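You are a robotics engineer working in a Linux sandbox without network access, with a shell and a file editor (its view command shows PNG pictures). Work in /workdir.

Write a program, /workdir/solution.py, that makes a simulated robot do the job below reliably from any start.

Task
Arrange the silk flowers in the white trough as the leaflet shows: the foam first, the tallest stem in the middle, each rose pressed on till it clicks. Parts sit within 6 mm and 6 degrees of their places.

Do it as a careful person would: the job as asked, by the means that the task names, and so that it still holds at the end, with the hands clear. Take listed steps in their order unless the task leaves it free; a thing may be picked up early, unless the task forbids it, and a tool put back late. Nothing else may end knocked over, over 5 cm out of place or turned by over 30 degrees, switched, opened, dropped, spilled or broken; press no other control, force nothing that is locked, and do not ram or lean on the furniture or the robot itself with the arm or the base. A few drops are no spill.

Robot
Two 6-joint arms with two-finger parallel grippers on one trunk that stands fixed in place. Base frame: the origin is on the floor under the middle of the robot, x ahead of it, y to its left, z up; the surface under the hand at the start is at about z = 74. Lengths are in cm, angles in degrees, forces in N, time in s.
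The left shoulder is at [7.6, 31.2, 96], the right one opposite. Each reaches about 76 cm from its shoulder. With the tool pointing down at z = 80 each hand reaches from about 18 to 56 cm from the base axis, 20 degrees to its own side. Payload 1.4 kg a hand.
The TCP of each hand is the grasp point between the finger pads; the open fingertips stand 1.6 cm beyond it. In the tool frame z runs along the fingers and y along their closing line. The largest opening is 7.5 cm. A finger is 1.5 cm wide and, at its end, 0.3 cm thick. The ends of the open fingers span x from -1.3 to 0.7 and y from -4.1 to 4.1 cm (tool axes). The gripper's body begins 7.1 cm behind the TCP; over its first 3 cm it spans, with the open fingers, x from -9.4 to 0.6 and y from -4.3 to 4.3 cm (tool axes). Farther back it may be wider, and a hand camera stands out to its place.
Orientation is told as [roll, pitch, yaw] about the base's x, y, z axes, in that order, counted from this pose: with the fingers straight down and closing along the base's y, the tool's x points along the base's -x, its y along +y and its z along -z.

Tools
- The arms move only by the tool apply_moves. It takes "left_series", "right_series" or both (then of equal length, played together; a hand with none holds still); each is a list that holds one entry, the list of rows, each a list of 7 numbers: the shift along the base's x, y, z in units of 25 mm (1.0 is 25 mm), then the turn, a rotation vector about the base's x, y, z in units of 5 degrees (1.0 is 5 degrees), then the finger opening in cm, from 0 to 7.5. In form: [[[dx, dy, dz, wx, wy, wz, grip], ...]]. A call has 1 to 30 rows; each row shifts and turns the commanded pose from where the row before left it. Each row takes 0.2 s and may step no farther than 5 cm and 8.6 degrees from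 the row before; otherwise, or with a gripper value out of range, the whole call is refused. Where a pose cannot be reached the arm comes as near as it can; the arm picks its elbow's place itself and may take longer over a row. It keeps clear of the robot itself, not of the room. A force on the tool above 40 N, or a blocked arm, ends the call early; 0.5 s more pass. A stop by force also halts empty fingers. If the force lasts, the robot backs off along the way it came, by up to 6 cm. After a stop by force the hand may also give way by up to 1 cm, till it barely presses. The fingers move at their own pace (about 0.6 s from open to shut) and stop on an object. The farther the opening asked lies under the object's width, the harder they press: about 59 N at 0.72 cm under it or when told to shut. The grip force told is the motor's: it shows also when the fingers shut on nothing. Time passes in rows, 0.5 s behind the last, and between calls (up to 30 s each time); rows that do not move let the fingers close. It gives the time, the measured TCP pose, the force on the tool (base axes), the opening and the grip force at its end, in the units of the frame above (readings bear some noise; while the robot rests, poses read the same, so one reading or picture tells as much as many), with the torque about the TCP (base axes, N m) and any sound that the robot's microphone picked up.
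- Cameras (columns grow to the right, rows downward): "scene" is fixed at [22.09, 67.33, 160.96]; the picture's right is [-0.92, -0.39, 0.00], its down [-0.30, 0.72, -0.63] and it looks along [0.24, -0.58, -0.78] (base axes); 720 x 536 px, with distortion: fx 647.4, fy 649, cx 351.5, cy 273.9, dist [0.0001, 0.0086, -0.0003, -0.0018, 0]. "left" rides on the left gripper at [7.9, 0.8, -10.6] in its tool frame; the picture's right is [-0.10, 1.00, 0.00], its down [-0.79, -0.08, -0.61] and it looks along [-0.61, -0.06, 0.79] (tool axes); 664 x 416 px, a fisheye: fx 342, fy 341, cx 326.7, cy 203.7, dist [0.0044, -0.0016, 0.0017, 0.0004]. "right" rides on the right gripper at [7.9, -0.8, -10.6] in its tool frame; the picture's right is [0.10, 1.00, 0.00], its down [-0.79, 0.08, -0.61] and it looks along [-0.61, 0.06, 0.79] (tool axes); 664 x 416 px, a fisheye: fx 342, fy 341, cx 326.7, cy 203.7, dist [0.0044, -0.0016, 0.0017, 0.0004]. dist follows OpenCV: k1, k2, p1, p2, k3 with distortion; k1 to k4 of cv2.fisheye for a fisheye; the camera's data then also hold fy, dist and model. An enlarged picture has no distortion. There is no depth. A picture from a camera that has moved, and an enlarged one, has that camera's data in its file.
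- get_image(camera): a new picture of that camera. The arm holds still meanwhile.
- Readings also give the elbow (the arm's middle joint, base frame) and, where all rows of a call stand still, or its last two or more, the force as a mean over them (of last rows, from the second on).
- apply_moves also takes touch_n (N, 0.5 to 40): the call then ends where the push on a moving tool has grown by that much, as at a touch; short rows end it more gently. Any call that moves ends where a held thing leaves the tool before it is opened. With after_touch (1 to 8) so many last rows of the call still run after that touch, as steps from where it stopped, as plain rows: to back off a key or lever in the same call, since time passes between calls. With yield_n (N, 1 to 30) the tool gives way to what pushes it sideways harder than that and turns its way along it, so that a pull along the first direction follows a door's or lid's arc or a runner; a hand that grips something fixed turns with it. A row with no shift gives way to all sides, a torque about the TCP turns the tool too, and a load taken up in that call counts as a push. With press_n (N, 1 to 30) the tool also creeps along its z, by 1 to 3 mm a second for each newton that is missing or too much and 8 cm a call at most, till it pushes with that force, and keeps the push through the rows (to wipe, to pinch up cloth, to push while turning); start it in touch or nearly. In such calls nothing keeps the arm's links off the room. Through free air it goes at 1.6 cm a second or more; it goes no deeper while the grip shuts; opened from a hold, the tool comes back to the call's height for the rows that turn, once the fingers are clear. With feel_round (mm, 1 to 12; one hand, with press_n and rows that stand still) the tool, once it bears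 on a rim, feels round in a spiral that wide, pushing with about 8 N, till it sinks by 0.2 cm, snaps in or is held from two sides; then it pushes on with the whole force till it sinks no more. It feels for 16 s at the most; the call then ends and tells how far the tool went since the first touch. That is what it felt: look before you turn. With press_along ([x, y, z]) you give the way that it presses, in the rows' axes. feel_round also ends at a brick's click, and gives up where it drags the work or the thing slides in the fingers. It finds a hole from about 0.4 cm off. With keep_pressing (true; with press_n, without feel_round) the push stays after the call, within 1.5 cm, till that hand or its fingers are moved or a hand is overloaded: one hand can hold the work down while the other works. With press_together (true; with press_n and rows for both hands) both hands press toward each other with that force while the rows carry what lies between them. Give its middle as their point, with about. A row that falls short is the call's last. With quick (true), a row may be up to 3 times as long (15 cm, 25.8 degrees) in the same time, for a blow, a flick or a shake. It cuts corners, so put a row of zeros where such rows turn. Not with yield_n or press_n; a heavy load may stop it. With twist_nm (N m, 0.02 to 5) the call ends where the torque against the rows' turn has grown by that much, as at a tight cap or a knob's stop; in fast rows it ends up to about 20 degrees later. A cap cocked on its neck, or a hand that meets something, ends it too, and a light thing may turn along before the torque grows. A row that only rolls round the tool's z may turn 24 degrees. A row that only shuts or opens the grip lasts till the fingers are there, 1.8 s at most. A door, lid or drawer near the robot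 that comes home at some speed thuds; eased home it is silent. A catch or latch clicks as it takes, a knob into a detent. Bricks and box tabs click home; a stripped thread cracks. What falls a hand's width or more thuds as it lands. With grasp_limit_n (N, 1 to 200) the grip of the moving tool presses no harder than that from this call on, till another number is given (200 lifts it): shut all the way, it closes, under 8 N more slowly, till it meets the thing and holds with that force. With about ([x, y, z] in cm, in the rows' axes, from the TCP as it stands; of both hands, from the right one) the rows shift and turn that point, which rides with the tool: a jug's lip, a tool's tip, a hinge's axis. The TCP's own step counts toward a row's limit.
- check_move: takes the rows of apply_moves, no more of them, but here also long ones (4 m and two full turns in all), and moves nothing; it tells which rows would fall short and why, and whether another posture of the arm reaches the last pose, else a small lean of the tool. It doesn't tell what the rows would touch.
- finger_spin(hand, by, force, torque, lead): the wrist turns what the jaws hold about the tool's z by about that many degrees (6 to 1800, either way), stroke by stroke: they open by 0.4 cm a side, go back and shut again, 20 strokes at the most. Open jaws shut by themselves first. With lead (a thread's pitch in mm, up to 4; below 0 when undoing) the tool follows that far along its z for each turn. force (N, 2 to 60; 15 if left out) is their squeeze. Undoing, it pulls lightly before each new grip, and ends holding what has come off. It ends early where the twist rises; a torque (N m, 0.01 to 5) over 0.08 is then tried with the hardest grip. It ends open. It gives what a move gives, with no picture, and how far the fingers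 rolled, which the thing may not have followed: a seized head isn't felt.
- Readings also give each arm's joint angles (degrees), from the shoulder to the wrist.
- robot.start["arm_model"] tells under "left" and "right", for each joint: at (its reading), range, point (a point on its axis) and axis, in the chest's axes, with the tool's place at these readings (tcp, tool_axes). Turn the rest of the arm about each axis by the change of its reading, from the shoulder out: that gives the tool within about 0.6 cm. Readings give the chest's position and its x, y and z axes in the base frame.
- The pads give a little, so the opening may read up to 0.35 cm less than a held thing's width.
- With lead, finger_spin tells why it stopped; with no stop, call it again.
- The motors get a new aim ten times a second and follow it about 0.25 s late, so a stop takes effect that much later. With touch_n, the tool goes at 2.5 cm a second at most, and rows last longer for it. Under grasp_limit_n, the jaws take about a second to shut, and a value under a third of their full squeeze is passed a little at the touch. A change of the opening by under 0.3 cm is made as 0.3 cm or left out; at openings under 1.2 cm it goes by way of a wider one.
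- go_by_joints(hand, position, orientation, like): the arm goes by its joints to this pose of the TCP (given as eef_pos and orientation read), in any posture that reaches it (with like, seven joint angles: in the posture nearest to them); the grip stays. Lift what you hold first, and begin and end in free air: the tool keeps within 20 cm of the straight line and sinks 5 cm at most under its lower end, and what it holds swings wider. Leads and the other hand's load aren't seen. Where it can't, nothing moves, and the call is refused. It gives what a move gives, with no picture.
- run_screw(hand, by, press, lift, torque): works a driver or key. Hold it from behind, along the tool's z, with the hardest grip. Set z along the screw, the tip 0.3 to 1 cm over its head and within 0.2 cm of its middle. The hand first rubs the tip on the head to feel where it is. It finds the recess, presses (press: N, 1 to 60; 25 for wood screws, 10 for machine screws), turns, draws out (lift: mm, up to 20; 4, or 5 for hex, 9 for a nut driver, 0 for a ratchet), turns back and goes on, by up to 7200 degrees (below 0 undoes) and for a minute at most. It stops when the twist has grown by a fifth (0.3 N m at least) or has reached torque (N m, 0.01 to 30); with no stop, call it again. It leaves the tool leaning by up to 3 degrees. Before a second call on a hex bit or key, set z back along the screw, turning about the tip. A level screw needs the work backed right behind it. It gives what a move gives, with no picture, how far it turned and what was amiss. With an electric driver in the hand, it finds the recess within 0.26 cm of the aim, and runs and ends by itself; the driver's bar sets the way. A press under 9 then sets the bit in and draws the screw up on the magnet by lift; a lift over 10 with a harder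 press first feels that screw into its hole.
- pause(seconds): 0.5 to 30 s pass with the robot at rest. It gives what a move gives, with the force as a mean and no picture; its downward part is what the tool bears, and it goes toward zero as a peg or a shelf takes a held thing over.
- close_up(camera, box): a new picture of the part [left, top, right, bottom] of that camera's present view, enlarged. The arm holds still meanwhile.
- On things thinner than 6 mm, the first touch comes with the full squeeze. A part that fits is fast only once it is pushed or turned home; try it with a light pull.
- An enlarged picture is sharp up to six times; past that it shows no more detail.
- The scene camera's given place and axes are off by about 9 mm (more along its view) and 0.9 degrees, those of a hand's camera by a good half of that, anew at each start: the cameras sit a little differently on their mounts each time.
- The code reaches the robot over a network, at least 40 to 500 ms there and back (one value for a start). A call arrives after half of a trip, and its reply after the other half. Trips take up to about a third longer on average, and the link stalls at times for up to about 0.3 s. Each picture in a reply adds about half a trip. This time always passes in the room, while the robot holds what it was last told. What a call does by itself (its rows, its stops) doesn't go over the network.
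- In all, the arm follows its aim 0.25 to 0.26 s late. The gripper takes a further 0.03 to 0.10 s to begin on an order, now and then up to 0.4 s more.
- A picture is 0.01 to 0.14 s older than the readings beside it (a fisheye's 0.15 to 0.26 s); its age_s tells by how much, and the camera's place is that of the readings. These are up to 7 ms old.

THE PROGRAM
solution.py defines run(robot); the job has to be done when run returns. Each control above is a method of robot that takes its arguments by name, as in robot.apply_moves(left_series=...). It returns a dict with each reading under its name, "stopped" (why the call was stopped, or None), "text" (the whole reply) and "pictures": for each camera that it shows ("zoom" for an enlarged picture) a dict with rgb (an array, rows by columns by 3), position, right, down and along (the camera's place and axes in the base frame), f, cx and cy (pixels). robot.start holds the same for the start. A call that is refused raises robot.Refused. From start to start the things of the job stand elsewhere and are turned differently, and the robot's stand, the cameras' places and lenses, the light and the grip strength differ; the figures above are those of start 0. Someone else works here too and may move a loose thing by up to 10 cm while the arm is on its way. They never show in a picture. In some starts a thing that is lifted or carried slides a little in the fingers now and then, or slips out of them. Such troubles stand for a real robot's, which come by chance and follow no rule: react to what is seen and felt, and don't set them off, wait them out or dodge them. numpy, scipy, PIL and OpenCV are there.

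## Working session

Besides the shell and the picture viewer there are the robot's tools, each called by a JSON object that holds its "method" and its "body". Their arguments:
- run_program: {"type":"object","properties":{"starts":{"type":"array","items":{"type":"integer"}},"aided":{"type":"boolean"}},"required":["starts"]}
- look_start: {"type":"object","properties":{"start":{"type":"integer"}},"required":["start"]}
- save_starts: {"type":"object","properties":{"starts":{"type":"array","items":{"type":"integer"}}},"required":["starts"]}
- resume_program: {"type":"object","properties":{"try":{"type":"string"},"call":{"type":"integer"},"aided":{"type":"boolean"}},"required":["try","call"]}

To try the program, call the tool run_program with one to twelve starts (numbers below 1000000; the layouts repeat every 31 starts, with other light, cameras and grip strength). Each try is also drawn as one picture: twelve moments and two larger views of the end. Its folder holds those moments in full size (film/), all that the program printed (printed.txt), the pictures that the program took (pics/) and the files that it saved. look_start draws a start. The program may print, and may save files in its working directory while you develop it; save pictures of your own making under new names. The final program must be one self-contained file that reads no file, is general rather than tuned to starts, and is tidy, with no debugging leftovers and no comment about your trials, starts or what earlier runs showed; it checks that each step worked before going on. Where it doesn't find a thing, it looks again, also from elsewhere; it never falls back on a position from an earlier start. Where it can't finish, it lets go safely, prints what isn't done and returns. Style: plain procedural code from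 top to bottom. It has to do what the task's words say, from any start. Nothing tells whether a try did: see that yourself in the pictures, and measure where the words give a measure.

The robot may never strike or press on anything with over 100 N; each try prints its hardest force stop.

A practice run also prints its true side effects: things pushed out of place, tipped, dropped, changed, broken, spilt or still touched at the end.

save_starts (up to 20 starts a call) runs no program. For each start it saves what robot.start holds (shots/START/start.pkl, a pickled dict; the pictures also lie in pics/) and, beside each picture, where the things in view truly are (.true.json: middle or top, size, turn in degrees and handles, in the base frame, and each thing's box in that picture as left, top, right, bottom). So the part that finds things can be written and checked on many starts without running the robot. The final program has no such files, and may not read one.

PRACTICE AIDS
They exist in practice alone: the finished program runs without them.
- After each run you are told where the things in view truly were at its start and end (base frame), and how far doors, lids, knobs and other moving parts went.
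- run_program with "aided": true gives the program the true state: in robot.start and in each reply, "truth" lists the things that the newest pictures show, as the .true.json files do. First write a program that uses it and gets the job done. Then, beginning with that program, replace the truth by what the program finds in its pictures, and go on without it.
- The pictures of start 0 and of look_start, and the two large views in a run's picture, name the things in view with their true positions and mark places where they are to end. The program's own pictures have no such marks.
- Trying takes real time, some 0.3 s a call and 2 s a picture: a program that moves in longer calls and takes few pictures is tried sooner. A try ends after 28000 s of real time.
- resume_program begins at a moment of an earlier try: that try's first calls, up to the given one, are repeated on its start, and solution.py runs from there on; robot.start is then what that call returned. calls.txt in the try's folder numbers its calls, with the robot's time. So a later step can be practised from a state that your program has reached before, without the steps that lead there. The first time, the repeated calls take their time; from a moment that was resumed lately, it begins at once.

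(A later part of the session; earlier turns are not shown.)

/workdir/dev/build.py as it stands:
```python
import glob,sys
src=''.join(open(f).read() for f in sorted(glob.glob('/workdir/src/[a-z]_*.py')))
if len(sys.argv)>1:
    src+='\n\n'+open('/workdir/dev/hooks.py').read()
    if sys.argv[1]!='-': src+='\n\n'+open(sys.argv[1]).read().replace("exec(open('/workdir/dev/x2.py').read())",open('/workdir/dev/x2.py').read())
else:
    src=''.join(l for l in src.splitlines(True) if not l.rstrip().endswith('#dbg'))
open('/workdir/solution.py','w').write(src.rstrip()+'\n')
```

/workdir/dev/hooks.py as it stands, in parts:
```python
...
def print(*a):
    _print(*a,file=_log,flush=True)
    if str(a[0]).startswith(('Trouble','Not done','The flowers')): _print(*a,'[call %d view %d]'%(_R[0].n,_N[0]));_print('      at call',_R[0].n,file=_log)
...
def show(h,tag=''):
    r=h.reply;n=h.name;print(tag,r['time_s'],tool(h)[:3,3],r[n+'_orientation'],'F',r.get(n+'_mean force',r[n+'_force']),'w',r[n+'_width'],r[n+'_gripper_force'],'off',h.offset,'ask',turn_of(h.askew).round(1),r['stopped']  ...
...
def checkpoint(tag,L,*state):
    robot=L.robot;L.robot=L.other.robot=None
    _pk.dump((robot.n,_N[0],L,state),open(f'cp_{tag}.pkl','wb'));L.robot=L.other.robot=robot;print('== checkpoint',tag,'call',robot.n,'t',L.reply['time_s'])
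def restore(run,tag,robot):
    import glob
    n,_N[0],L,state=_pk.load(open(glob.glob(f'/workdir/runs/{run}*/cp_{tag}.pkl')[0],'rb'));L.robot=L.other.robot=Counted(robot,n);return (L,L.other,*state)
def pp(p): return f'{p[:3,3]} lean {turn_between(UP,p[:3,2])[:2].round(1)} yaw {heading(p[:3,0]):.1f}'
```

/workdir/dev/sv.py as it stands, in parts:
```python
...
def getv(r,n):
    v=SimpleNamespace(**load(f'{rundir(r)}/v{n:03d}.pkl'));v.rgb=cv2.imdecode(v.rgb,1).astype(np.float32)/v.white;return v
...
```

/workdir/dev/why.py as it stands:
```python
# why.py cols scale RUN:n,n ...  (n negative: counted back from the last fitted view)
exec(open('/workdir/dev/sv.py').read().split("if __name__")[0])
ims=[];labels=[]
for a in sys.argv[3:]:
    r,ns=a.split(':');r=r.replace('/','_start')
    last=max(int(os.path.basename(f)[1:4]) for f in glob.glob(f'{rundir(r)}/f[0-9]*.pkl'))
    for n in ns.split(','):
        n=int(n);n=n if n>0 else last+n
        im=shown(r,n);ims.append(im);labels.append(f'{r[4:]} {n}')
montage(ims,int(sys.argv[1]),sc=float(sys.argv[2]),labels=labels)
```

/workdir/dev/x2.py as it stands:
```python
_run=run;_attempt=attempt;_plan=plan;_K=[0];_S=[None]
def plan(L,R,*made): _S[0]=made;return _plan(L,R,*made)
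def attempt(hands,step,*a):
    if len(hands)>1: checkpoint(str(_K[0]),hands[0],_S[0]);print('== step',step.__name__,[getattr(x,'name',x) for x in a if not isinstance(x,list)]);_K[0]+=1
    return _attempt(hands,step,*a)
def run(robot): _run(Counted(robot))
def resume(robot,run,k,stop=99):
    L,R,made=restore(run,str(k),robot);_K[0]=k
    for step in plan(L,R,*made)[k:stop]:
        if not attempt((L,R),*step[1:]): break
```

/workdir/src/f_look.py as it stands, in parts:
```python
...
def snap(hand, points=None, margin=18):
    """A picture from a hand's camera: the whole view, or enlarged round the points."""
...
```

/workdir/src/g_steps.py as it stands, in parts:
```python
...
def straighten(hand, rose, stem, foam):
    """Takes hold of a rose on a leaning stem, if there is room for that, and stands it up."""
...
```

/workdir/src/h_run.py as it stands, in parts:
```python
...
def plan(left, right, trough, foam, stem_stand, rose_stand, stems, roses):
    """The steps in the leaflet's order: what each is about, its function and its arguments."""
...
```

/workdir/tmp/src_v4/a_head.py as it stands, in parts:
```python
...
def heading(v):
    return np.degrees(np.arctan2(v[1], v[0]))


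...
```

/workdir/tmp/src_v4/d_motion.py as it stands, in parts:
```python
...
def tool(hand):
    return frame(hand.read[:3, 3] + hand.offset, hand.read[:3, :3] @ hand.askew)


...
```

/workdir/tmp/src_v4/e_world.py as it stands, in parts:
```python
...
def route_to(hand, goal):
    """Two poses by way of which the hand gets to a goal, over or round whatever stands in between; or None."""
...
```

View /workdir/runs/040_start19/film.png

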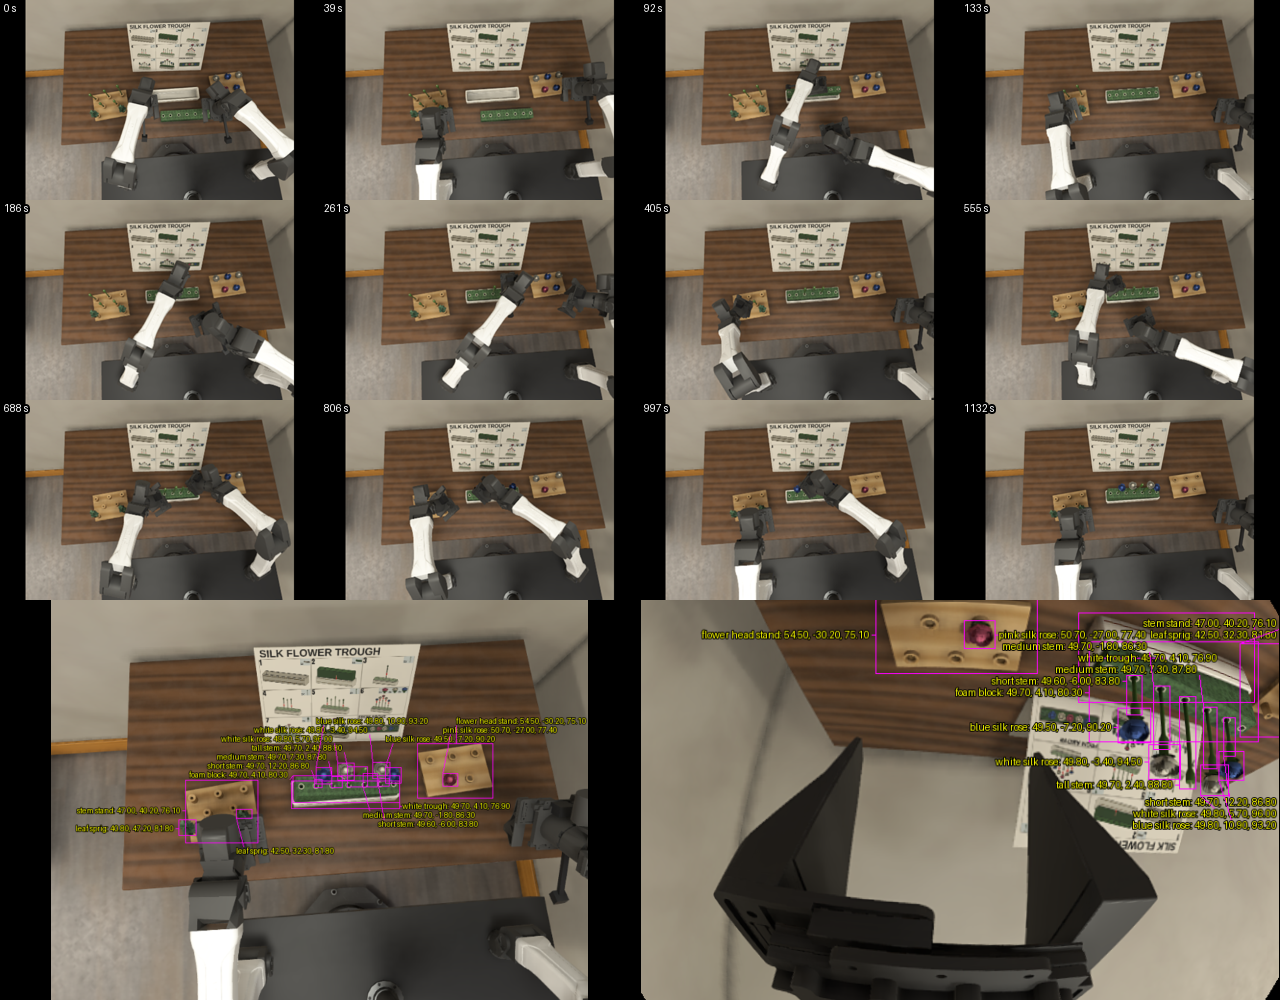

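```bash
cd /workdir; grep -n 'checkpoint' runs/040_start19/log.txt | tail -2; awk '/checkpoint 10/,0' runs/040_start19/log.txt | grep -v anchor | cut -c1-190 | head -70
```

```text
388:== checkpoint 9 call 576 t 809.0
448:== checkpoint 10 call 652 t 914.5
== checkpoint 10 call 652 t 914.5
== step set_rose ['right', 'white rose', 'medium stem', 'foam']
   look right [-0. 50. 37.] cost 0.5 0
   fit [113] 12 wood q 0.99 [ 54.88 -30.04  74.01] moved [-0.15 -0.04  0.01] [0.1 0.2 0.4] 0.0s
   fit [114] 12 wood q 1.00 [ 54.66 -30.33  73.97] moved [ 0.12 -0.27 -0.03] [ 0.3 -0.3  0.3] 0.0s
shut 936.0 [ 59.65 -36.83  78.04] [-2.7, -42.8, -6.1] F [-1.8, 0.53, 0.95] w 3.61 59.8 off [0.26 0.01 0.46] ask [-1.9 -2.1  1.1]  
az 48.00192880579026
   look left [-17.  12.  33.] cost 0.0 0
   fit [115] 37 foam q 0.87 [50.96  3.96 74.84] moved [-0.    0.62  0.17] [0.9 1.5 0.6] 0.1s
   fit [116] 59 stem q 0.97 [49.76  8.07 77.55] moved [-0.28 -0.73 -0.16] [-0.  0. -0.] 0.0s
   fit [116] 3 green q 1.00 [51.2   9.19 95.36] moved [ 0.05 -0.03 -0.04] [-0.1  0.1 -0. ] 0.0s
   fit [117] 59 stem q 1.00 [49.81  8.67 77.59] moved [-0.49 -0.16 -0.11] [ 1.5  0.2 -0. ] 0.0s
   fit [117] 3 green q 0.67 [51.58  9.16 95.25] moved [ 0.23 -0.3  -0.12] [-0.   0.1 -0. ] 0.2s
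rose off [0.8  0.58 4.21] lean [ 0.1 -0.1] yaw 47.7 gap [-0.07 -0.07  0.06] [ 0.31 -0.1  -0.06]
   fit [118] 59 stem q 0.98 [50.44  8.54 77.64] moved [ 0.13 -0.01 -0.06] [ 0.1 -0.4  0. ] 0.0s
   fit [118] 3 green q 0.98 [50.43  8.71 92.49] moved [-0.04  0.01  0.04] [0.1 0.2 0. ] 0.0s
   fit [119] 59 stem q 1.00 [50.02  8.78 77.78] moved [-0.36  0.02  0.09] [0.3 0.  0. ] 0.1s
   fit [119] 3 green q 1.00 [50.45  8.65 92.61] moved [-0.03 -0.05  0.12] [-0.1  0.4  0. ] 0.0s
rose off [-0.08 -0.03  1.48] lean [-0.6  1.5] yaw 47.8 gap [ 0.04  0.05 -0.08] [ 0.05 -0.    0.04]
lower -0.09 0.00 970.5 [50.6   8.66 94.13] [-1.5, -43.2, 48.5] F [0.8, 0.4, 0.7] w 3.61 59.8 off [ 0.73  0.75 -0.07] ask [-1.  -2.2  1. ]  
   fit [120] 59 stem q 0.93 [50.47  8.57 77.62] moved [ 0.14  0.03 -0.07] [ 0.2 -0.1 -0. ] 0.0s
   fit [120] 3 green q 0.93 [50.43  8.58 91.53] moved [-0.12  0.01 -0.01] [0.2 0.2 0. ] 0.0s
   fit [121] 59 stem q 0.97 [50.22  8.67 77.74] moved [-0.13  0.01  0.04] [0.2 0.  0. ] 0.0s
   fit [121] 3 green q 1.00 [50.51  8.62 91.55] moved [ 0.08 -0.04  0.03] [-0.2  0.3 -0. ] 0.0s
rose off [ 0.   -0.06  0.44] lean [-0.6  0.8] yaw 47.5 gap [-0.04 -0.04 -0.01] [ 0.04 -0.    0.02]
   !! call 708 apply_moves stopped: None | heard: 'snap'
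pressed True 16 [-0.21 -0.2  -0.5  -0.56  0.66 -0.  ] [ 0.15  0.05 -0.93  0.67 -0.6   0.  ] 1001.8 [50.65  8.78 93.27] [-1.5, -44.1, 48.5] F [0.47, 0.44, 12.73] w 3.61 59.7 off [0.64 0.82 0.
eased 7 [ 0.05  0.08 -0.39 -0.05 -0.05  0.03] 1014.4 [50.55  8.81 93.81] [-1.6, -43.2, 48.6] F [1.32, 1.08, -0.64] w 3.61 59.2 off [0.64 0.82 0.  ] ask [-1.  -1.9  1.1]  
   look left [-25.  28.  34.] cost 4.0 0
   fit [122] 40 foam q 0.95 [50.26  3.96 74.69] moved [-0.01 -0.06  0.02] [ 0.6 -0.  -0.1] 0.1s
   look left [-60.  20.  34.] cost 5.0 0
   fit [123] 40 foam q 0.97 [50.36  4.13 74.71] moved [-0.17  0.05  0.04] [ 0.5 -0.   0.3] 0.1s
   fit [122, 123] 6 stem q 0.97 [50.28  8.53 77.72] moved [ 0.01 -0.08  0.03] [ 1.8 -0.8 -0. ] 0.1s
in foam medium stem [-4.58 -0.    3.05] lean [0.9 0.9] yaw 63.8 q 0.97
   look left [-60.  28.  34.] cost 4.0 0
   fit [124] 40 foam q 0.96 [50.16  3.81 74.66] moved [ 0.15 -0.15 -0.01] [-0.5 -0.  -0.2] 0.1s
   look left [-25.  28.  34.] cost 4.0 0
   fit [125] 40 foam q 0.97 [50.29  3.98 74.67] moved [-0.03 -0.01  0.  ] [-0.5 -0.1 -0. ] 0.1s
   fit [124, 125] 6 stem q 0.99 [50.26  8.49 77.61] moved [-0.   -0.05 -0.11] [-1.   0.4 -0. ] 0.1s
in foam medium stem [-4.54 -0.02  2.94] lean [0.1 0.2] yaw 63.8 q 0.99
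   look left [-25.  28.  34.] cost 4.0 0
   fit [126] 40 foam q 0.95 [50.35  4.09 74.64] moved [-0.13  0.06 -0.03] [-0.1 -0.   0.1] 0.1s
   look left [-60.  28.  34.] cost 4.0 0
   fit [127] 40 foam q 0.96 [50.41  4.15 74.67] moved [-0.19  0.11  0.  ] [0.  0.  0.2] 0.1s
   fit [126, 127] 6 stem q 0.93 [50.24  8.49 77.61] moved [-0.   -0.01  0.  ] [-0.5 -0.1 -0. ] 0.2s
in foam medium stem [-4.53 -0.03  2.94] lean [-0.  -0.3] yaw 63.8 q 0.93
   look left [-60.  28.  34.] cost 4.0 0
   fit [128] 40 foam q 0.96 [50.36  3.97 74.7 ] moved [-0.01  0.07  0.03] [0.7 0.  0. ] 0.1s
   look left [-25.  28.  34.] cost 4.0 0
   fit [129] 40 foam q 0.96 [50.39  3.89 74.74] moved [0.07 0.1  0.07] [0.8 0.1 0. ] 0.0s
   fit [128, 129] 6 stem q 0.94 [50.3   8.48 77.62] moved [0.07 0.02 0.01] [ 0.7 -1.4 -0. ] 0.1s
in foam medium stem [-4.52  0.04  2.95] lean [ 1.6 -0.3] yaw 63.8 q 0.94
straighten right white rose -0.1063600375331615
   fit [130] 62 stem q 0.33 [50.77  7.6  75.7 ] moved [ 0.75 -0.6  -1.94] [0.  0.1 0. ] 0.4s
Trouble: the medium stem is not where it was.
      at call 757
   look left [-26.  52.  41.] cost 1.0 0
   fit [131] 40 foam q 0.96 [50.25  4.38 76.67] moved [-0.42 -0.02  2.  ] [ 0.3  8.1 -1.7] 0.1s
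   look left [-28.  24.  34.] cost 4.0 0
   fit [132] 40 foam q 0.13 [50.65  3.17 76.06] moved [0.75 0.37 1.39] [ 0.3  0.8 -0.4] 0.7s
   fit [133] 40 foam q 0.84 [50.52  4.18 76.63] moved [-0.26  0.24  1.96] [-0.2  8.8 -1.2] 0.1s
   fit [133] 40 foam q 0.00 [40.23 18.47 75.25] moved [0. 0. 0.] [0. 0. 0.] 0.4s
   fit [134] 40 foam q 0.97 [50.05  4.04 74.91] moved [-0.16 -0.23  0.24] [-0.5  0.2  0.5] 0.1s
   look left [-63.  34.  34.] cost 4.0 0
   fit [135] 40 foam q 0.16 [50.14  3.8  74.55] moved [ 0.05 -0.14 -0.12] [-0.2 -0.1  0.4] 0.6s
   fit [136] 40 foam q 0.26 [50.66  4.12 74.71] moved [-0.27  0.38  0.04] [-0.1  0.3 -0.7] 0.1s
   fit [136] 40 foam q 0.27 [42.87 20.27 82.31] moved [-0.08 -0.21 -0.27] [-0.2 -2.1  1.1] 0.5s
Trouble: the foam is not where it was.
      at call 776
   look left [-37.  54.  37.] cost 1.8 0
```

```bash
cd /workdir; sed -n '735,760p' runs/040_start19/calls.txt | cut -c1-260; python3 dev/why.py 4 0.5 040/19:127,129,130,131; ls runs/040_start19/film
```

```text
735 1038.6 s apply_moves
736 1039.8 s apply_moves
737 1041.0 s apply_moves
738 1041.6 s check_move
739 1043.1 s apply_moves
740 1043.5 s close_up
741 1044.3 s check_move
742 1046.8 s apply_moves
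743 1047.1 s close_up
744 1049.2 s apply_moves
745 1050.9 s apply_moves
746 1051.4 s check_move
747 1053.0 s apply_moves
748 1053.3 s close_up
749 1054.1 s check_move
750 1056.5 s apply_moves
751 1056.7 s close_up
752 1057.8 s check_move
753 1060.4 s apply_moves
754 1061.8 s apply_moves
755 1062.1 s check_move
756 1064.5 s apply_moves
757 1064.8 s close_up
758 1067.1 s apply_moves
759 1068.9 s apply_moves
760 1069.2 s check_move
00_0s.png
01_39s.png
02_92s.png
03_133s.png
04_186s.png
05_261s.png
06_405s.png
07_555s.png
08_688s.png
09_806s.png
10_997s.png
11_1132s.png
```

View /workdir/tmp/a.png

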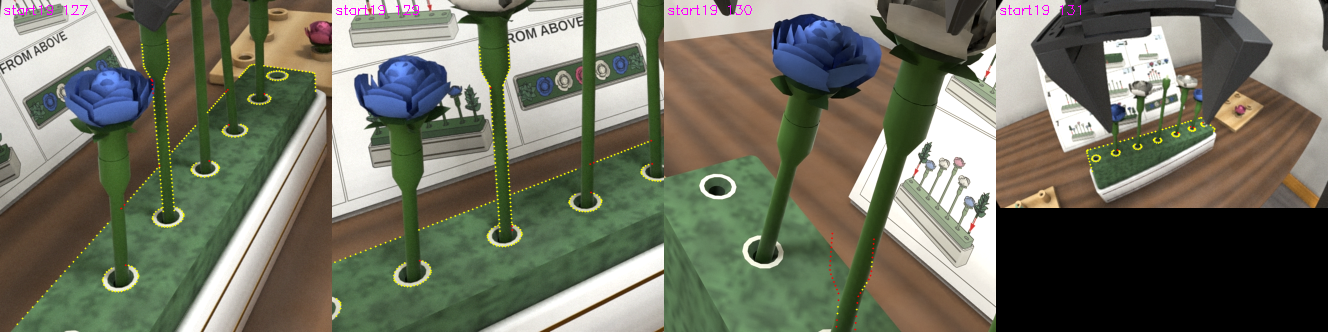

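```bash
cd /workdir; cat > dev/x9.py <<'E'
exec(open('/workdir/dev/x2.py').read())
_travel=travel
def travel(hand,goal,route=None):
    route=route or route_to(hand,goal)
    if route and hand.name=='right':
        print('  TRAVEL',hand.name,pp(tool(hand)),'|',pp(route[0]),'|',pp(route[1]),'|',pp(goal))
    _travel(hand,goal,route)
    if hand.name=='right': show(hand,'  arrived');print(hand.reply['right_joint angles'])
_let_go=let_go
def let_go(hand,part):
    show(hand,'before let_go');_let_go(hand,part);show(hand,'after let_go');snap(hand)
def run(robot): resume(robot,'040_start19',10,11)
E
python3 dev/build.py dev/x9.py
```

```text
(no output)
```

{"method": "resume_program", "body": {"try": "040_start19", "call": 652}}

```text
start 19: the program ran to its end; ended at 1048 s after 92 calls; force stops 0; side effects: none; picture: runs/041_start19/film.png
truly, at the start (base frame, cm): white trough middle [49.7, 4.1, 76.9], turned -90.0 degrees; foam block middle [37.5, -2.8, 77.3], turned -91.0 degrees; short stem middle [46.1, 43.9, 80.7], turned -84.0 degrees; medium stem middle [50.5, 48.2, 82.5], turned -84.0 degrees; tall stem middle [52.6, 33.2, 84.3], turned -84.0 degrees; medium stem middle [51.7, 40.7, 82.5], turned -84.0 degrees; short stem middle [47.0, 36.4, 80.7], turned -84.0 degrees; leaf sprig middle [40.9, 47.2, 81.8], turned -84.0 degrees; leaf sprig middle [42.5, 32.3, 81.8], turned -84.0 degrees; blue silk rose middle [51.6, -34.0, 77.4], turned -85.0 degrees; white silk rose middle [59.3, -36.8, 77.4], turned -85.0 degrees; pink silk rose middle [51.0, -27.0, 77.4], turned -85.0 degrees; white silk rose middle [58.1, -22.9, 77.4], turned -85.0 degrees; blue silk rose middle [58.7, -29.9, 77.4], turned -85.0 degrees; stem stand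 middle [47.0, 40.2, 76.1], turned -84.0 degrees; flower head stand middle [54.8, -30.2, 75.1], turned -85.0 degrees
truly, at the end (base frame, cm): white trough middle [49.7, 4.1, 76.9], turned -90.0 degrees; foam block middle [49.8, 4.0, 78.0], turned -90.0 degrees; short stem middle [49.7, 13.1, 83.1], turned 153.0 degrees; medium stem middle [49.7, 8.5, 84.9], turned -153.0 degrees; tall stem middle [50.0, 3.8, 86.7], turned -116.0 degrees; medium stem middle [50.0, -0.6, 84.9], turned -94.0 degrees; short stem middle [49.7, -5.3, 83.1], turned -45.0 degrees; leaf sprig middle [40.8, 47.2, 81.8], turned -84.0 degrees; leaf sprig middle [42.5, 32.3, 81.8], turned -84.0 degrees; blue silk rose middle [49.7, -5.5, 89.6], turned -46.0 degrees; white silk rose middle [49.5, 8.5, 93.2], turned -30.0 degrees; pink silk rose middle [50.7, -27.0, 77.4], turned -86.0 degrees; white silk rose middle [50.2, -0.5, 93.2], turned -65.0 degrees; blue silk rose middle [49.7, 12.9, 89.6], turned -42.0 degrees; stem stand middle [47.0, 40.2, 76.1], turned -84.0 degrees; leaflet middle [75.8, 5.2, 87.3], turned -92.0 degrees
```

```bash
cd /workdir; grep -v 'anchor\|   fit\|look' runs/041_start19/log.txt | cut -c1-330 | tail -20
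```

```text
  TRAVEL right [ 41.83 -29.45  96.06] lean [  8.7 161.1] yaw 179.5 | [ 41.83 -29.45  96.06] lean [  8.7 161.1] yaw 179.5 | [ 56.07 -36.32  84.54] lean [ 16.9 133.9] yaw 172.8 | [ 56.07 -36.32  81.54] lean [ 16.9 133.9] yaw 172.8
  arrived 929.5 [ 56.03 -36.22  81.9 ] [-2.3, -42.3, -6.3] F [-1.3, -0.6, 0.8] w 5.65 0.1 off [ 0.03 -0.07  0.47] ask [-1.9 -2.4  0.7]  
[-6.2, 35.7, 0.0, 105.4, -3.4, 92.4, 0.1]
shut 939.5 [ 59.5  -36.8   77.91] [-3.1, -42.7, -5.5] F [-0.96, 0.04, 0.5] w 3.61 60.4 off [ 0.25 -0.01  0.45] ask [-1.9 -2.1  1.1]  
  TRAVEL right [ 59.18 -36.9   81.84] lean [ 17.5 135.1] yaw 173.0 | [ 52.24 -36.   107.84] lean [ 17.5 135.1] yaw 173.0 | [ 45.19   4.04 107.84] lean [-100.5   90.4] yaw -131.7 | [50.48  8.63 97.11] lean [-100.5   90.4] yaw -131.7
  arrived 950.3 [50.53  8.38 97.58] [-1.4, -42.1, 48.9] F [-2.1, -1.6, -0.6] w 3.61 59.6 off [ 0.17  0.17 -0.27] ask [-0.7 -2.3  0.8]  
[39.9, 45.5, 0.0, 48.8, 43.8, 85.4, -6.6]
az 48.00192880579026
rose off [0.6  0.37 4.08] lean [-0.2  0.9] yaw 47.5 gap [-0.05 -0.05 -0.05] [ 0.44 -0.11  0.02]
rose off [ 0.07 -0.03  1.69] lean [-0.1  1.2] yaw 47.1 gap [ 0.02  0.03 -0.07] [0.03 0.   0.04]
lower -0.01 0.58 977.1 [50.53  8.68 94.1 ] [-2.6, -43.1, 49.3] F [-0.2, -0.4, -0.1] w 3.61 59.6 off [ 0.77  0.72 -0.03] ask [-1.2 -2.1  1.2]  
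rose off [ 0.03 -0.04  0.51] lean [-0.6  0.9] yaw 47.2 gap [ 0.01  0.02 -0.04] [ 0.06 -0.01  0.01]
   !! call 713 apply_moves stopped: None | heard: 'snap'
pressed True 15 [-0.24 -0.22 -0.5  -0.59  0.67  0.05] [ 0.09  0.   -0.95  0.57 -0.87 -0.18] 1007.0 [50.62  8.68 93.19] [-3.0, -44.1, 49.4] F [-0.7, -0.46, 12.84] w 3.61 60.1 off [0.77 0.73 0.02] ask [-1.1 -1.9  1.2]  
eased 7 [ 0.1   0.21 -0.41  0.08 -0.07 -0.1 ] 1019.6 [50.63  8.89 93.73] [-2.6, -43.2, 49.2] F [0.24, -0.36, -1.25] w 3.61 60.2 off [0.77 0.73 0.02] ask [-1.1 -1.9  1.2]  
in foam medium stem [-4.58 -0.03  3.09] lean [0.6 0.9] yaw 63.8 q 1.00
in foam medium stem [-4.53 -0.04  3.07] lean [-0.2 -0. ] yaw 63.8 q 0.99
before let_go 1036.7 [50.76  9.14 93.74] [-2.9, -41.5, 49.2] F [0.67, 0.13, -0.01] w 3.61 59.2 off [0.77 0.73 0.02] ask [-1.1 -1.9  1.2]  
after let_go 1040.8 [47.64  6.37 95.98] [-2.2, -38.3, 48.9] F [1.5, 1.7, 0.7] w 5.21 0.1 off [0.77 0.73 0.02] ask [-1.1 -1.9  1.2]  
in foam medium stem [-4.53  0.03  2.95] lean [ 1.3 -0.1] yaw 63.8 q 1.00
```

```bash
cd /workdir; cat >> dev/x9.py <<'E'
def pp(p): return f'{p[:3,3]} az {heading(p[:3,1])-90:.0f} tilt {np.degrees(np.arccos(-p[2,2])):.0f}'
def run(robot):
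    L,R,made=restore('040_start19','10',robot)
    step=plan(L,R,*made)[10];_attempt((L,R),*step[1:])
    checkpoint('a',L,made)
    _,_,hand,rose,stem,foam=step
    try: straighten(hand,rose,stem,foam)
    except Trouble as t: print('Trouble',t)
E
python3 dev/build.py dev/x9.py
```

```text
(no output)
```

{"method": "resume_program", "body": {"try": "040_start19", "call": 652}}

```text
start 19: the program ran to its end; ended at 1093 s after 128 calls; force stops 0; side effects: none; picture: runs/042_start19/film.png
truly, at the start (base frame, cm): white trough middle [49.7, 4.1, 76.9], turned -90.0 degrees; foam block middle [37.5, -2.8, 77.3], turned -91.0 degrees; short stem middle [46.1, 43.9, 80.7], turned -84.0 degrees; medium stem middle [50.5, 48.2, 82.5], turned -84.0 degrees; tall stem middle [52.6, 33.2, 84.3], turned -84.0 degrees; medium stem middle [51.7, 40.7, 82.5], turned -84.0 degrees; short stem middle [47.0, 36.4, 80.7], turned -84.0 degrees; leaf sprig middle [40.9, 47.2, 81.8], turned -84.0 degrees; leaf sprig middle [42.5, 32.3, 81.8], turned -84.0 degrees; blue silk rose middle [51.6, -34.0, 77.4], turned -85.0 degrees; white silk rose middle [59.3, -36.8, 77.4], turned -85.0 degrees; pink silk rose middle [51.0, -27.0, 77.4], turned -85.0 degrees; white silk rose middle [58.1, -22.9, 77.4], turned -85.0 degrees; blue silk rose middle [58.7, -29.9, 77.4], turned -85.0 degrees; stem stand middle [47.0, 40.2, 76.1], turned -84.0 degrees; flower head stand middle [54.8, -30.2, 75.1], turned -85.0 degrees
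truly, at the end (base frame, cm): white trough middle [49.7, 4.1, 76.9], turned -90.0 degrees; foam block middle [49.6, 4.0, 78.0], turned -90.0 degrees; short stem middle [49.7, 13.1, 83.1], turned 153.0 degrees; medium stem middle [49.6, 8.5, 84.9], turned -152.0 degrees; tall stem middle [49.9, 3.8, 86.7], turned -117.0 degrees; medium stem middle [49.7, -0.6, 84.9], turned -94.0 degrees; short stem middle [49.8, -5.3, 83.1], turned -45.0 degrees; leaf sprig middle [40.8, 47.2, 81.8], turned -84.0 degrees; leaf sprig middle [42.5, 32.3, 81.8], turned -84.0 degrees; blue silk rose middle [49.9, -5.5, 89.6], turned -46.0 degrees; white silk rose middle [49.6, 8.5, 93.2], turned -29.0 degrees; pink silk rose middle [50.7, -27.1, 77.4], turned -85.0 degrees; white silk rose middle [49.7, -0.6, 93.2], turned -65.0 degrees; blue silk rose middle [49.9, 12.9, 89.6], turned -43.0 degrees; stem stand middle [47.0, 40.2, 76.1], turned -84.0 degrees; leaflet middle [75.8, 5.2, 87.3], turned -92.0 degrees
Trouble the left hand does not get to where it should [call 780 view 133]
```

```bash
cd /workdir; grep -v 'anchor\|   fit\|look' runs/042_start19/log.txt | cut -c1-330 | awk '/before let_go/,0' | head -24
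```

```text
before let_go 1040.4 [50.88  8.95 93.82] [-1.3, -41.3, 48.6] F [1.31, 1.04, 0.06] w 3.61 60.7 off [0.69 0.76 0.04] ask [-0.9 -2.   1. ]  
after let_go 1044.6 [48.19  6.02 97.2 ] [-1.5, -39.5, 48.7] F [4.9, 3.2, 1.4] w 5.12 0.0 off [0.69 0.76 0.04] ask [-0.9 -2.   1. ]  
in foam medium stem [-4.56 -0.04  2.94] az 64 tilt 180 q 0.99
== checkpoint a call 747 t 1051.0
straighten right white rose 0.05177804197016567
  TRAVEL right [48.2   5.98 97.17] az 48 tilt 41 | [42.87  1.44 97.17] az 48 tilt 41 | [40.68  4.26 95.8 ] az -8 tilt 65 | [45.66  9.18 95.8 ] az -8 tilt 65
  arrived 1061.4 [45.69  9.01 96.23] [-2.1, -63.7, -6.7] F [-0.6, -1.8, -1.4] w 5.12 0.0 off [ 0.2   0.52 -0.32] ask [-0.8 -2.3  0.9]  
[56.7, 39.5, 0.0, 70.6, 30.1, 144.8, 43.5]
in foam medium stem [-4.53 -0.04  3.01] az 64 tilt 180 q 0.98
before let_go 1081.7 [50.35  8.66 94.  ] [-5.6, -63.3, -3.5] F [-0.15, -0.62, -0.11] w 3.76 7.5 off [ 0.81  0.34 -0.65] ask [-1.5 -2.2  2.2]  
   ! short 769 apply_moves ['right hand out of reach, approached as far as the arm can: row 3 (row 3: the arm would meet the other arm; short by 1.0 cm and 0.0']
after let_go 1085.5 [47.91  8.94 94.37] [-6.5, -62.7, -2.5] F [-0.9, -4.2, -0.7] w 4.67 0.1 off [ 0.81  0.34 -0.65] ask [-1.5 -2.2  2.2]  
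   tight routes [-0.4, -0.5, -0.8, -0.8]
   ! short 774 check_move ['left hand : row 1, 2, 3 (row 1: the arm would meet the other arm; short by 9.9 cm and 35.0 degrees; another posture of the arm)']
   ! short 775 check_move ['left hand : row 1, 2, 3 (row 1: the arm would meet the other arm; short by 5.8 cm and 0.0 degrees; another posture of the arm)']
   ! short 776 check_move ['left hand : row 1, 2, 3 (row 1: the arm would meet the other arm; short by 5.8 cm and 34.0 degrees; another posture of the arm)']
   ! short 777 check_move ['left hand : row 1, 2, 3 (row 1: the arm would meet the other arm; short by 2.8 cm and 0.0 degrees; another posture of the arm)']
   ! short 778 check_move ['left hand : row 1, 2, 3 (row 1: the arm would meet the other arm; short by 14.9 cm and 35.0 degrees; another posture of the arm)']
   ! short 780 apply_moves ['left hand out of reach, approached as far as the arm can: row 2 (row 2: the arm would meet the other arm; short by 1.3 cm and 7.0 ']
Trouble the left hand does not get to where it should
      at call 780
```

```bash
cd /workdir; cat > tmp/q.py <<'E'
exec(open('/workdir/dev/sv.py').read().split("if __name__")[0])
def pp(p): return f'{p[:3,3]} az {heading(p[:3,1])-90:.0f} tilt {np.degrees(np.arccos(-p[2,2])):.0f}'
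for n in (120,130):
    v=getv('040_start19',n);print(n,v.hand,pp(v.tool),pp(v.read),v.joints,v.width)
E
python3 tmp/q.py; ls runs/040_start19/ | grep -v pkl; ls runs/040_start19/pics | tail -5; grep -n 'straighten' runs/040*/log.txt runs/039*/log.txt | cut -c1-100
```

```text
120 right [50.67  8.63 94.19] az 47 tilt 45 [49.94  7.88 94.26] az 47 tilt 43 [40.1, 41.7, 0.0, 64.2, 31.0, 85.7, -6.2] 3.61
130 right [47.36  5.71 97.79] az 48 tilt 46 [46.63  4.96 97.86] az 48 tilt 44 [40.3, 29.4, 0.0, 76.1, 30.9, 86.4, -7.8] 5.12
calls.txt
film
film.png
log.txt
pics
printed.txt
solution.py
854_left.png
859_zoom.json
859_zoom.png
860_left.json
860_left.png
runs/040_start0/log.txt:476:straighten right white rose -0.04897267834216712
runs/040_start0/log.txt:499:straighten right white rose 0.0013237950846896052
runs/040_start0/log.txt:665:straighten right white rose 1.2435303167730478
runs/040_start0/log.txt:691:straighten left white rose 0.8265077003209561
runs/040_start15/log.txt:378:straighten right blue rose 0.29988831942730587
runs/040_start15/log.txt:516:straighten right white rose 0.20631504002495293
runs/040_start15/log.txt:539:straighten right white rose 0.1803712479524231
runs/040_start15/log.txt:713:straighten right white rose 0.8343762586181357
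runs/040_start15/log.txt:739:straighten left white rose 0.8978917282010411
runs/040_start15/log.txt:789:straighten right blue rose 0.2350466298675008
runs/040_start15/log.txt:815:straighten left blue rose -0.13116904655127462
runs/040_start16/log.txt:367:straighten right blue rose 0.23997098377995396
runs/040_start16/log.txt:512:straighten right white rose 0.014393987115409734
runs/040_start16/log.txt:535:straighten right white rose -0.0326832956965879
runs/040_start18/log.txt:636:straighten right white rose 0.8996095135696446
runs/040_start18/log.txt:662:straighten left white rose 1.2081118836483649
runs/040_start19/log.txt:511:straighten right white rose -0.1063600375331615
runs/040_start20/log.txt:460:straighten right white rose 0.3304527361450939
runs/039_start12/log.txt:712:straighten right white rose 1.2805407542895468
runs/039_start12/log.txt:738:straighten left white rose 0.5671004134304914
runs/039_start15/log.txt:366:straighten right blue rose 0.37942593396223234
runs/039_start15/log.txt:456:straighten right white rose 1.3782757288849636
runs/039_start15/log.txt:698:straighten right white rose 1.4459367053247785
runs/039_start15/log.txt:724:straighten right pink rose 1.2254416880765577
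runs/039_start17/log.txt:356:straighten right blue rose 0.18110594937461433
runs/039_start17/log.txt:588:straighten right pink rose 1.4066666666666667
```

```bash
cd /workdir; cat > solution.py <<'E'
import numpy as np
def run(robot):
    def tell(tag):
        r=robot.get_image(camera='right');robot.get_image(camera='scene')
        print(tag,r['right_eef_pos'],r['right_orientation'],r['right_width'],r['left_eef_pos'],[(t['name'],t['middle']) for t in r['truth'] if t['name'] in('foam block',) ] if isinstance(r.get('truth'),list) else str(r.get('truth'))[:600])
    tell('start')
    for dz in (0.6,0.6,-0.6,-0.6):
        robot.apply_moves(right_series=[[[0,0,dz,0,0,0,5.16],[0,0,0,0,0,0,5.16]]]);tell(dz)
E
```

```text
(no output)
```

{"method": "resume_program", "body": {"try": "040_start19", "call": 755, "aided": true}}

```text
start 19: the program crashed; ended at 1063 s after 2 calls; force stops 0; side effects: sf stem2 is still touched; picture: runs/043_start19/film.png
truly, at the start (base frame, cm): white trough middle [49.7, 4.1, 76.9], turned -90.0 degrees; foam block middle [37.5, -2.8, 77.3], turned -91.0 degrees; short stem middle [46.1, 43.9, 80.7], turned -84.0 degrees; medium stem middle [50.5, 48.2, 82.5], turned -84.0 degrees; tall stem middle [52.6, 33.2, 84.3], turned -84.0 degrees; medium stem middle [51.7, 40.7, 82.5], turned -84.0 degrees; short stem middle [47.0, 36.4, 80.7], turned -84.0 degrees; leaf sprig middle [40.9, 47.2, 81.8], turned -84.0 degrees; leaf sprig middle [42.5, 32.3, 81.8], turned -84.0 degrees; blue silk rose middle [51.6, -34.0, 77.4], turned -85.0 degrees; white silk rose middle [59.3, -36.8, 77.4], turned -85.0 degrees; pink silk rose middle [51.0, -27.0, 77.4], turned -85.0 degrees; white silk rose middle [58.1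, -22.9, 77.4], turned -85.0 degrees; blue silk rose middle [58.7, -29.9, 77.4], turned -85.0 degrees; stem stand middle [47.0, 40.2, 76.1], turned -84.0 degrees; flower head stand middle [54.8, -30.2, 75.1], turned -85.0 degrees
truly, at the end (base frame, cm): white trough middle [49.7, 4.1, 76.9], turned -90.0 degrees; foam block middle [49.7, 4.0, 78.1], turned -90.0 degrees; short stem middle [49.5, 13.1, 83.1], turned 153.0 degrees; medium stem middle [49.4, 8.6, 84.9], turned -152.0 degrees; tall stem middle [49.3, 3.8, 86.7], turned -116.0 degrees; medium stem middle [49.4, -0.4, 84.9], turned -94.0 degrees; short stem middle [49.5, -5.3, 83.1], turned -45.0 degrees; leaf sprig middle [40.8, 47.2, 81.8], turned -84.0 degrees; leaf sprig middle [42.5, 32.3, 81.8], turned -84.0 degrees; blue silk rose middle [49.2, -5.5, 89.6], turned -46.0 degrees; white silk rose middle [49.1, 8.6, 93.3], turned -30.0 degrees; pink silk rose middle [50.7, -27.0, 77.4], turned -85.0 degrees; white silk rose middle [49.1, -0.2, 93.2], turned -65.0 degrees; blue silk rose middle [49.2, 12.9, 89.7], turned -43.0 degrees; leaflet middle [75.8, 5.2, 87.3], turned -92.0 degrees; stem stand middle [47.0, 40.2, 76.1], turned -84.0 degrees
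Traceback (most recent call last):
  File "solution.py", line 6, in run
    tell('start')
    ~~~~^^^^^^^^^
  File "solution.py", line 5, in tell
    print(tag,r['right_eef_pos'],r['right_orientation'],r['right_width'],r['left_eef_pos'],[(t['name'],t['middle']) for t in r['truth'] if t['name'] in('foam block',) ] if isinstance(r.get('truth'),list) else str(r.get('truth'))[:600])
              ~^^^^^^^^^^^^^^^^^
KeyError: 'right_eef_pos'
```

```bash
cd /workdir; cat > solution.py <<'E'
import numpy as np
def run(robot):
    r=robot.pause(seconds=0.5)
    print(r['text'])
    for c in ('right','left','scene'): robot.get_image(camera=c)
    robot.close_up(camera='scene',box=[300,180,460,340])
E
```

```text
(no output)
```

{"method": "resume_program", "body": {"try": "040_start19", "call": 755}}

```text
start 19: the program ran to its end; ended at 1065 s after 5 calls; force stops 0; side effects: sf stem2 is still touched; picture: runs/044_start19/film.png
truly, at the start (base frame, cm): white trough middle [49.7, 4.1, 76.9], turned -90.0 degrees; foam block middle [37.5, -2.8, 77.3], turned -91.0 degrees; short stem middle [46.1, 43.9, 80.7], turned -84.0 degrees; medium stem middle [50.5, 48.2, 82.5], turned -84.0 degrees; tall stem middle [52.6, 33.2, 84.3], turned -84.0 degrees; medium stem middle [51.7, 40.7, 82.5], turned -84.0 degrees; short stem middle [47.0, 36.4, 80.7], turned -84.0 degrees; leaf sprig middle [40.9, 47.2, 81.8], turned -84.0 degrees; leaf sprig middle [42.5, 32.3, 81.8], turned -84.0 degrees; blue silk rose middle [51.6, -34.0, 77.4], turned -85.0 degrees; white silk rose middle [59.3, -36.8, 77.4], turned -85.0 degrees; pink silk rose middle [51.0, -27.0, 77.4], turned -85.0 degrees; white silk rose middle [58.1, -22.9, 77.4], turned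 -85.0 degrees; blue silk rose middle [58.7, -29.9, 77.4], turned -85.0 degrees; stem stand middle [47.0, 40.2, 76.1], turned -84.0 degrees; flower head stand middle [54.8, -30.2, 75.1], turned -85.0 degrees
truly, at the end (base frame, cm): white trough middle [49.7, 4.1, 76.9], turned -90.0 degrees; foam block middle [49.7, 4.0, 78.1], turned -90.0 degrees; short stem middle [49.5, 13.1, 83.1], turned 153.0 degrees; medium stem middle [49.4, 8.6, 84.9], turned -152.0 degrees; tall stem middle [49.3, 3.7, 86.7], turned -116.0 degrees; medium stem middle [49.4, -0.4, 84.9], turned -94.0 degrees; short stem middle [49.5, -5.3, 83.1], turned -45.0 degrees; leaf sprig middle [40.8, 47.2, 81.8], turned -84.0 degrees; leaf sprig middle [42.5, 32.3, 81.8], turned -84.0 degrees; blue silk rose middle [49.2, -5.5, 89.6], turned -46.0 degrees; white silk rose middle [49.1, 8.6, 93.3], turned -30.0 degrees; pink silk rose middle [50.7, -27.0, 77.4], turned -85.0 degrees; white silk rose middle [49.1, -0.2, 93.2], turned -65.0 degrees; blue silk rose middle [49.2, 12.9, 89.7], turned -43.0 degrees; leaflet middle [75.8, 5.2, 87.3], turned -92.0 degrees; stem stand middle [47.0, 40.2, 76.1], turned -84.0 degrees
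time_s: 1063.4
left_eef_pos: [32.05, 30.19, 106.03]
left_orientation: [1.6, -33.7, -0.2]
left_force: [0.0, 0.1, -1.5]
left_mean force: [-0.39, -0.5, -0.84]
left_wrist_torque: [-0.02, -0.03, 0.01]
left_width: 7.5
left_gripper_force: 0.1
left_joint angles: [0.7, -21.3, 0.0, 106.9, 60.7, 91.8, 0.4]
left_elbow: [-1.61, 30.09, 120.6]
right_eef_pos: [47.5, 5.44, 96.05]
right_orientation: [-1.8, -38.2, 48.5]
right_force: [1.5, 1.3, 0.2]
right_mean force: [1.41, 1.59, 0.55]
right_wrist_torque: [0.02, -0.03, 0.0]
right_width: 5.12
right_gripper_force: 0.1
right_joint angles: [40.0, 37.2, 0.0, 65.2, 39.5, 86.5, -6.7]
right_elbow: [19.8, -18.5, 116.99]
chest position: [-0.0, 0.01, 96.01]
chest axes: [[1.0, 0.0, 0.0], [0.0, 1.0, 0.0], [0.0, 0.0, 1.0]]
```

```bash
cd /workdir; cat runs/044_start19/printed.txt | cut -c1-200; ls runs/044_start19/pics | tail -12; python3 - <<'E'
import glob,cv2,numpy as np
fs=sorted(glob.glob('/workdir/runs/044_start19/pics/*.png'))[-4:]
print(fs)
a=cv2.imread(fs[0])[::-1,::-1];b=cv2.imread(fs[3]);b=cv2.resize(b,(int(b.shape[1]*416/b.shape[0]),416))
cv2.imwrite('/workdir/tmp/a.png',np.hstack([a,b]))
E
```

```text
time_s: 1063.4
left_eef_pos: [32.05, 30.19, 106.03]
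left_orientation: [1.6, -33.7, -0.2]
left_force: [0.0, 0.1, -1.5]
left_mean force: [-0.39, -0.5, -0.84]
left_wrist_torque: [-0.02, -0.03, 0.01]
left_width: 7.5
left_gripper_force: 0.1
left_joint angles: [0.7, -21.3, 0.0, 106.9, 60.7, 91.8, 0.4]
left_elbow: [-1.61, 30.09, 120.6]
right_eef_pos: [47.5, 5.44, 96.05]
right_orientation: [-1.8, -38.2, 48.5]
right_force: [1.5, 1.3, 0.2]
right_mean force: [1.41, 1.59, 0.55]
right_wrist_torque: [0.02, -0.03, 0.0]
right_width: 5.12
right_gripper_force: 0.1
right_joint angles: [40.0, 37.2, 0.0, 65.2, 39.5, 86.5, -6.7]
right_elbow: [19.8, -18.5, 116.99]
chest position: [-0.0, 0.01, 96.01]
chest axes: [[1.0, 0.0, 0.0], [0.0, 1.0, 0.0], [0.0, 0.0, 1.0]]
818_right.json
818_right.png
819_left.json
819_left.png
820_scene.json
820_scene.png
821_zoom.json
821_zoom.png
['/workdir/runs/044_start19/pics/818_right.png', '/workdir/runs/044_start19/pics/819_left.png', '/workdir/runs/044_start19/pics/820_scene.png', '/workdir/runs/044_start19/pics/821_zoom.png']
```

View /workdir/tmp/a.png

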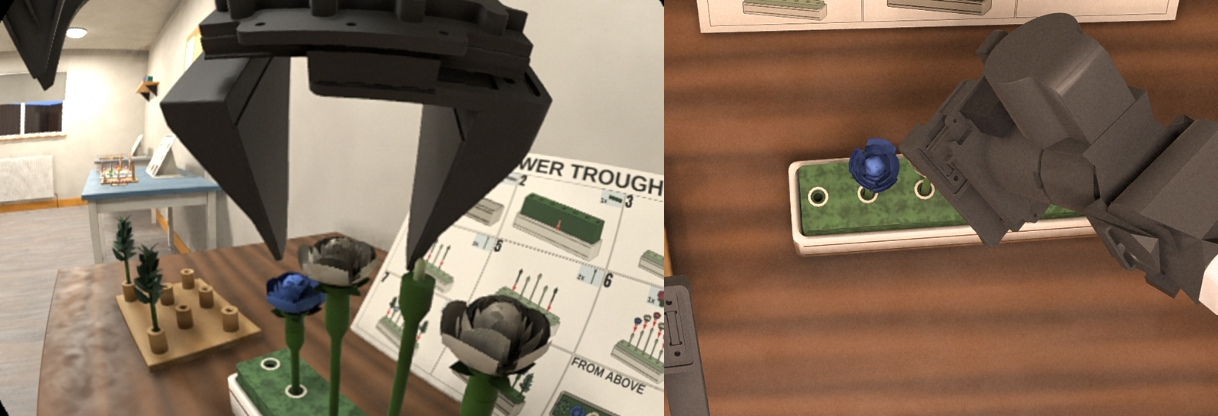

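```bash
cd /workdir; python3 dev/why.py 4 0.5 040/15:131,132 040/16:133,134 040/0:121,122 040/20:12,13; for s in 15 16 0 20 18; do grep -B7 -m1 'Trouble' runs/040_start$s/log.txt | cut -c1-200; echo; done
```

```text
   fit [131] 40 foam q 0.98 [49.34  4.37 74.66] moved [ 0.34 -0.24 -0.01] [-0.2  0.1 -0.3] 0.1s
   anchor left foam [ 0.57 -0.65  0.65] 1.2
   look left [-84.  12.  30.] cost 10.0 0
   fit [132] 40 foam q 0.92 [49.78  4.49 74.69] moved [0.2  0.2  0.02] [ 0.4 -0.1 -0.4] 0.1s
   anchor left foam [ 1.03 -0.24  1.64] 0.8
   fit [131, 132] 6 stem q 0.00 [49.55  9.37 77.69] moved [-0.13  0.02  0.09] [-1.1  0.6  0. ] 0.3s
in foam medium stem [-4.68 -0.    3.02] lean [1.6 0.6] yaw 64.0 q 0.00
Trouble: the medium stem is not seen in the foam.

   fit [133] 40 foam q 0.98 [49.79  4.03 74.75] moved [0.08 0.   0.08] [ 0.2  0.  -0. ] 0.1s
   anchor left foam [-0.29 -0.61 -1.48] 0.5
   look left [-84.  20.  34.] cost 8.0 0
   fit [134] 40 foam q 0.96 [49.5   4.05 74.69] moved [ 0.06 -0.28  0.02] [-0.2 -0.2  0.1] 0.1s
   anchor left foam [-1.16 -0.59 -2.34] 1.1
   fit [133, 134] 6 stem q 0.00 [49.81  8.81 77.67] moved [-0.2  -0.02  0.08] [0.1 0.1 0. ] 0.6s
in foam medium stem [-4.72 -0.06  3.  ] lean [1.5 0.1] yaw 22.6 q 0.00
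Trouble: the medium stem is not seen in the foam.

   fit [121] 40 foam q 0.97 [50.33  5.38 74.59] moved [ 0.05 -0.34 -0.08] [-0.4  0.2 -0.2] 0.1s
   anchor left foam [-0.16 -1.17 -1.57] 1.7
   look left [-84.  20.  30.] cost 9.0 0
   fit [122] 40 foam q 0.97 [51.23  5.42 75.17] moved [-0.03  0.56  0.5 ] [ 0.4 -0.5  1.1] 0.1s
   anchor left foam [ 0.47 -0.58 -0.02] 0.9
   fit [121, 122] 6 stem q 0.00 [50.78 10.04 77.64] moved [-0.05  0.01  0.03] [-0.5  0.1  0. ] 0.3s
in foam medium stem [-4.66  0.03  2.97] lean [1.9 1.2] yaw 66.0 q 0.00
Trouble: the medium stem is not seen in the foam.

   fit [12] 5 white q 0.97 [46.43  2.33 73.97] moved [ 0.04 -1.42 -0.03] [-3.4 -1.8 -2.2] 0.1s
   anchor right trough [ 0.04  1.08 -1.14] 1.3
   look right [45. 35. 40.] cost 3.2 0
   fit [13] 5 white q 0.95 [48.18  2.12 74.08] moved [0.38 0.3  0.08] [ 0.6 -2.  -1.2] 0.1s
   anchor right trough [-0.09  0.74 -0.23] 0.7
   fit [12, 13] 8 foam q 0.53 [48.46  1.6  82.12] moved [0.52 0.38 0.21] [ 1.5 -1.7 -1.3] 1.5s
foam off [1.07 0.73 8.12] lean [ 2.4 -1.7] yaw 0.5
Trouble: the foam is not seen at the trough.

   look right [60. 28. 38.] cost 4.4 0
   fit [46] 22 foam q 0.99 [49.9   4.08 74.28] moved [ 0.14 -0.26 -0.39] [-0.5 -0.5  0.3] 0.1s
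   anchor right foam [ 0.01 -0.07  0.63] 0.2
   ! short 275 check_move ["right hand : row 2, 3 (row 2: 's body; short by 4.1 cm and 12.0 degrees; another posture of the arm)"]
   ! short 276 check_move ["right hand : row 2, 3 (row 2: 's body; short by 3.0 cm and 10.0 degrees; another posture of the arm)"]
   look right [25. 12. 38.] cost 6.4 0
   ! short 278 apply_moves ["right hand out of reach, approached as far as the arm can: row 10 (row 10: 's body; short by 1.5 cm and 0.0 degrees)"]
Trouble: the right hand does not get to where it should.
```

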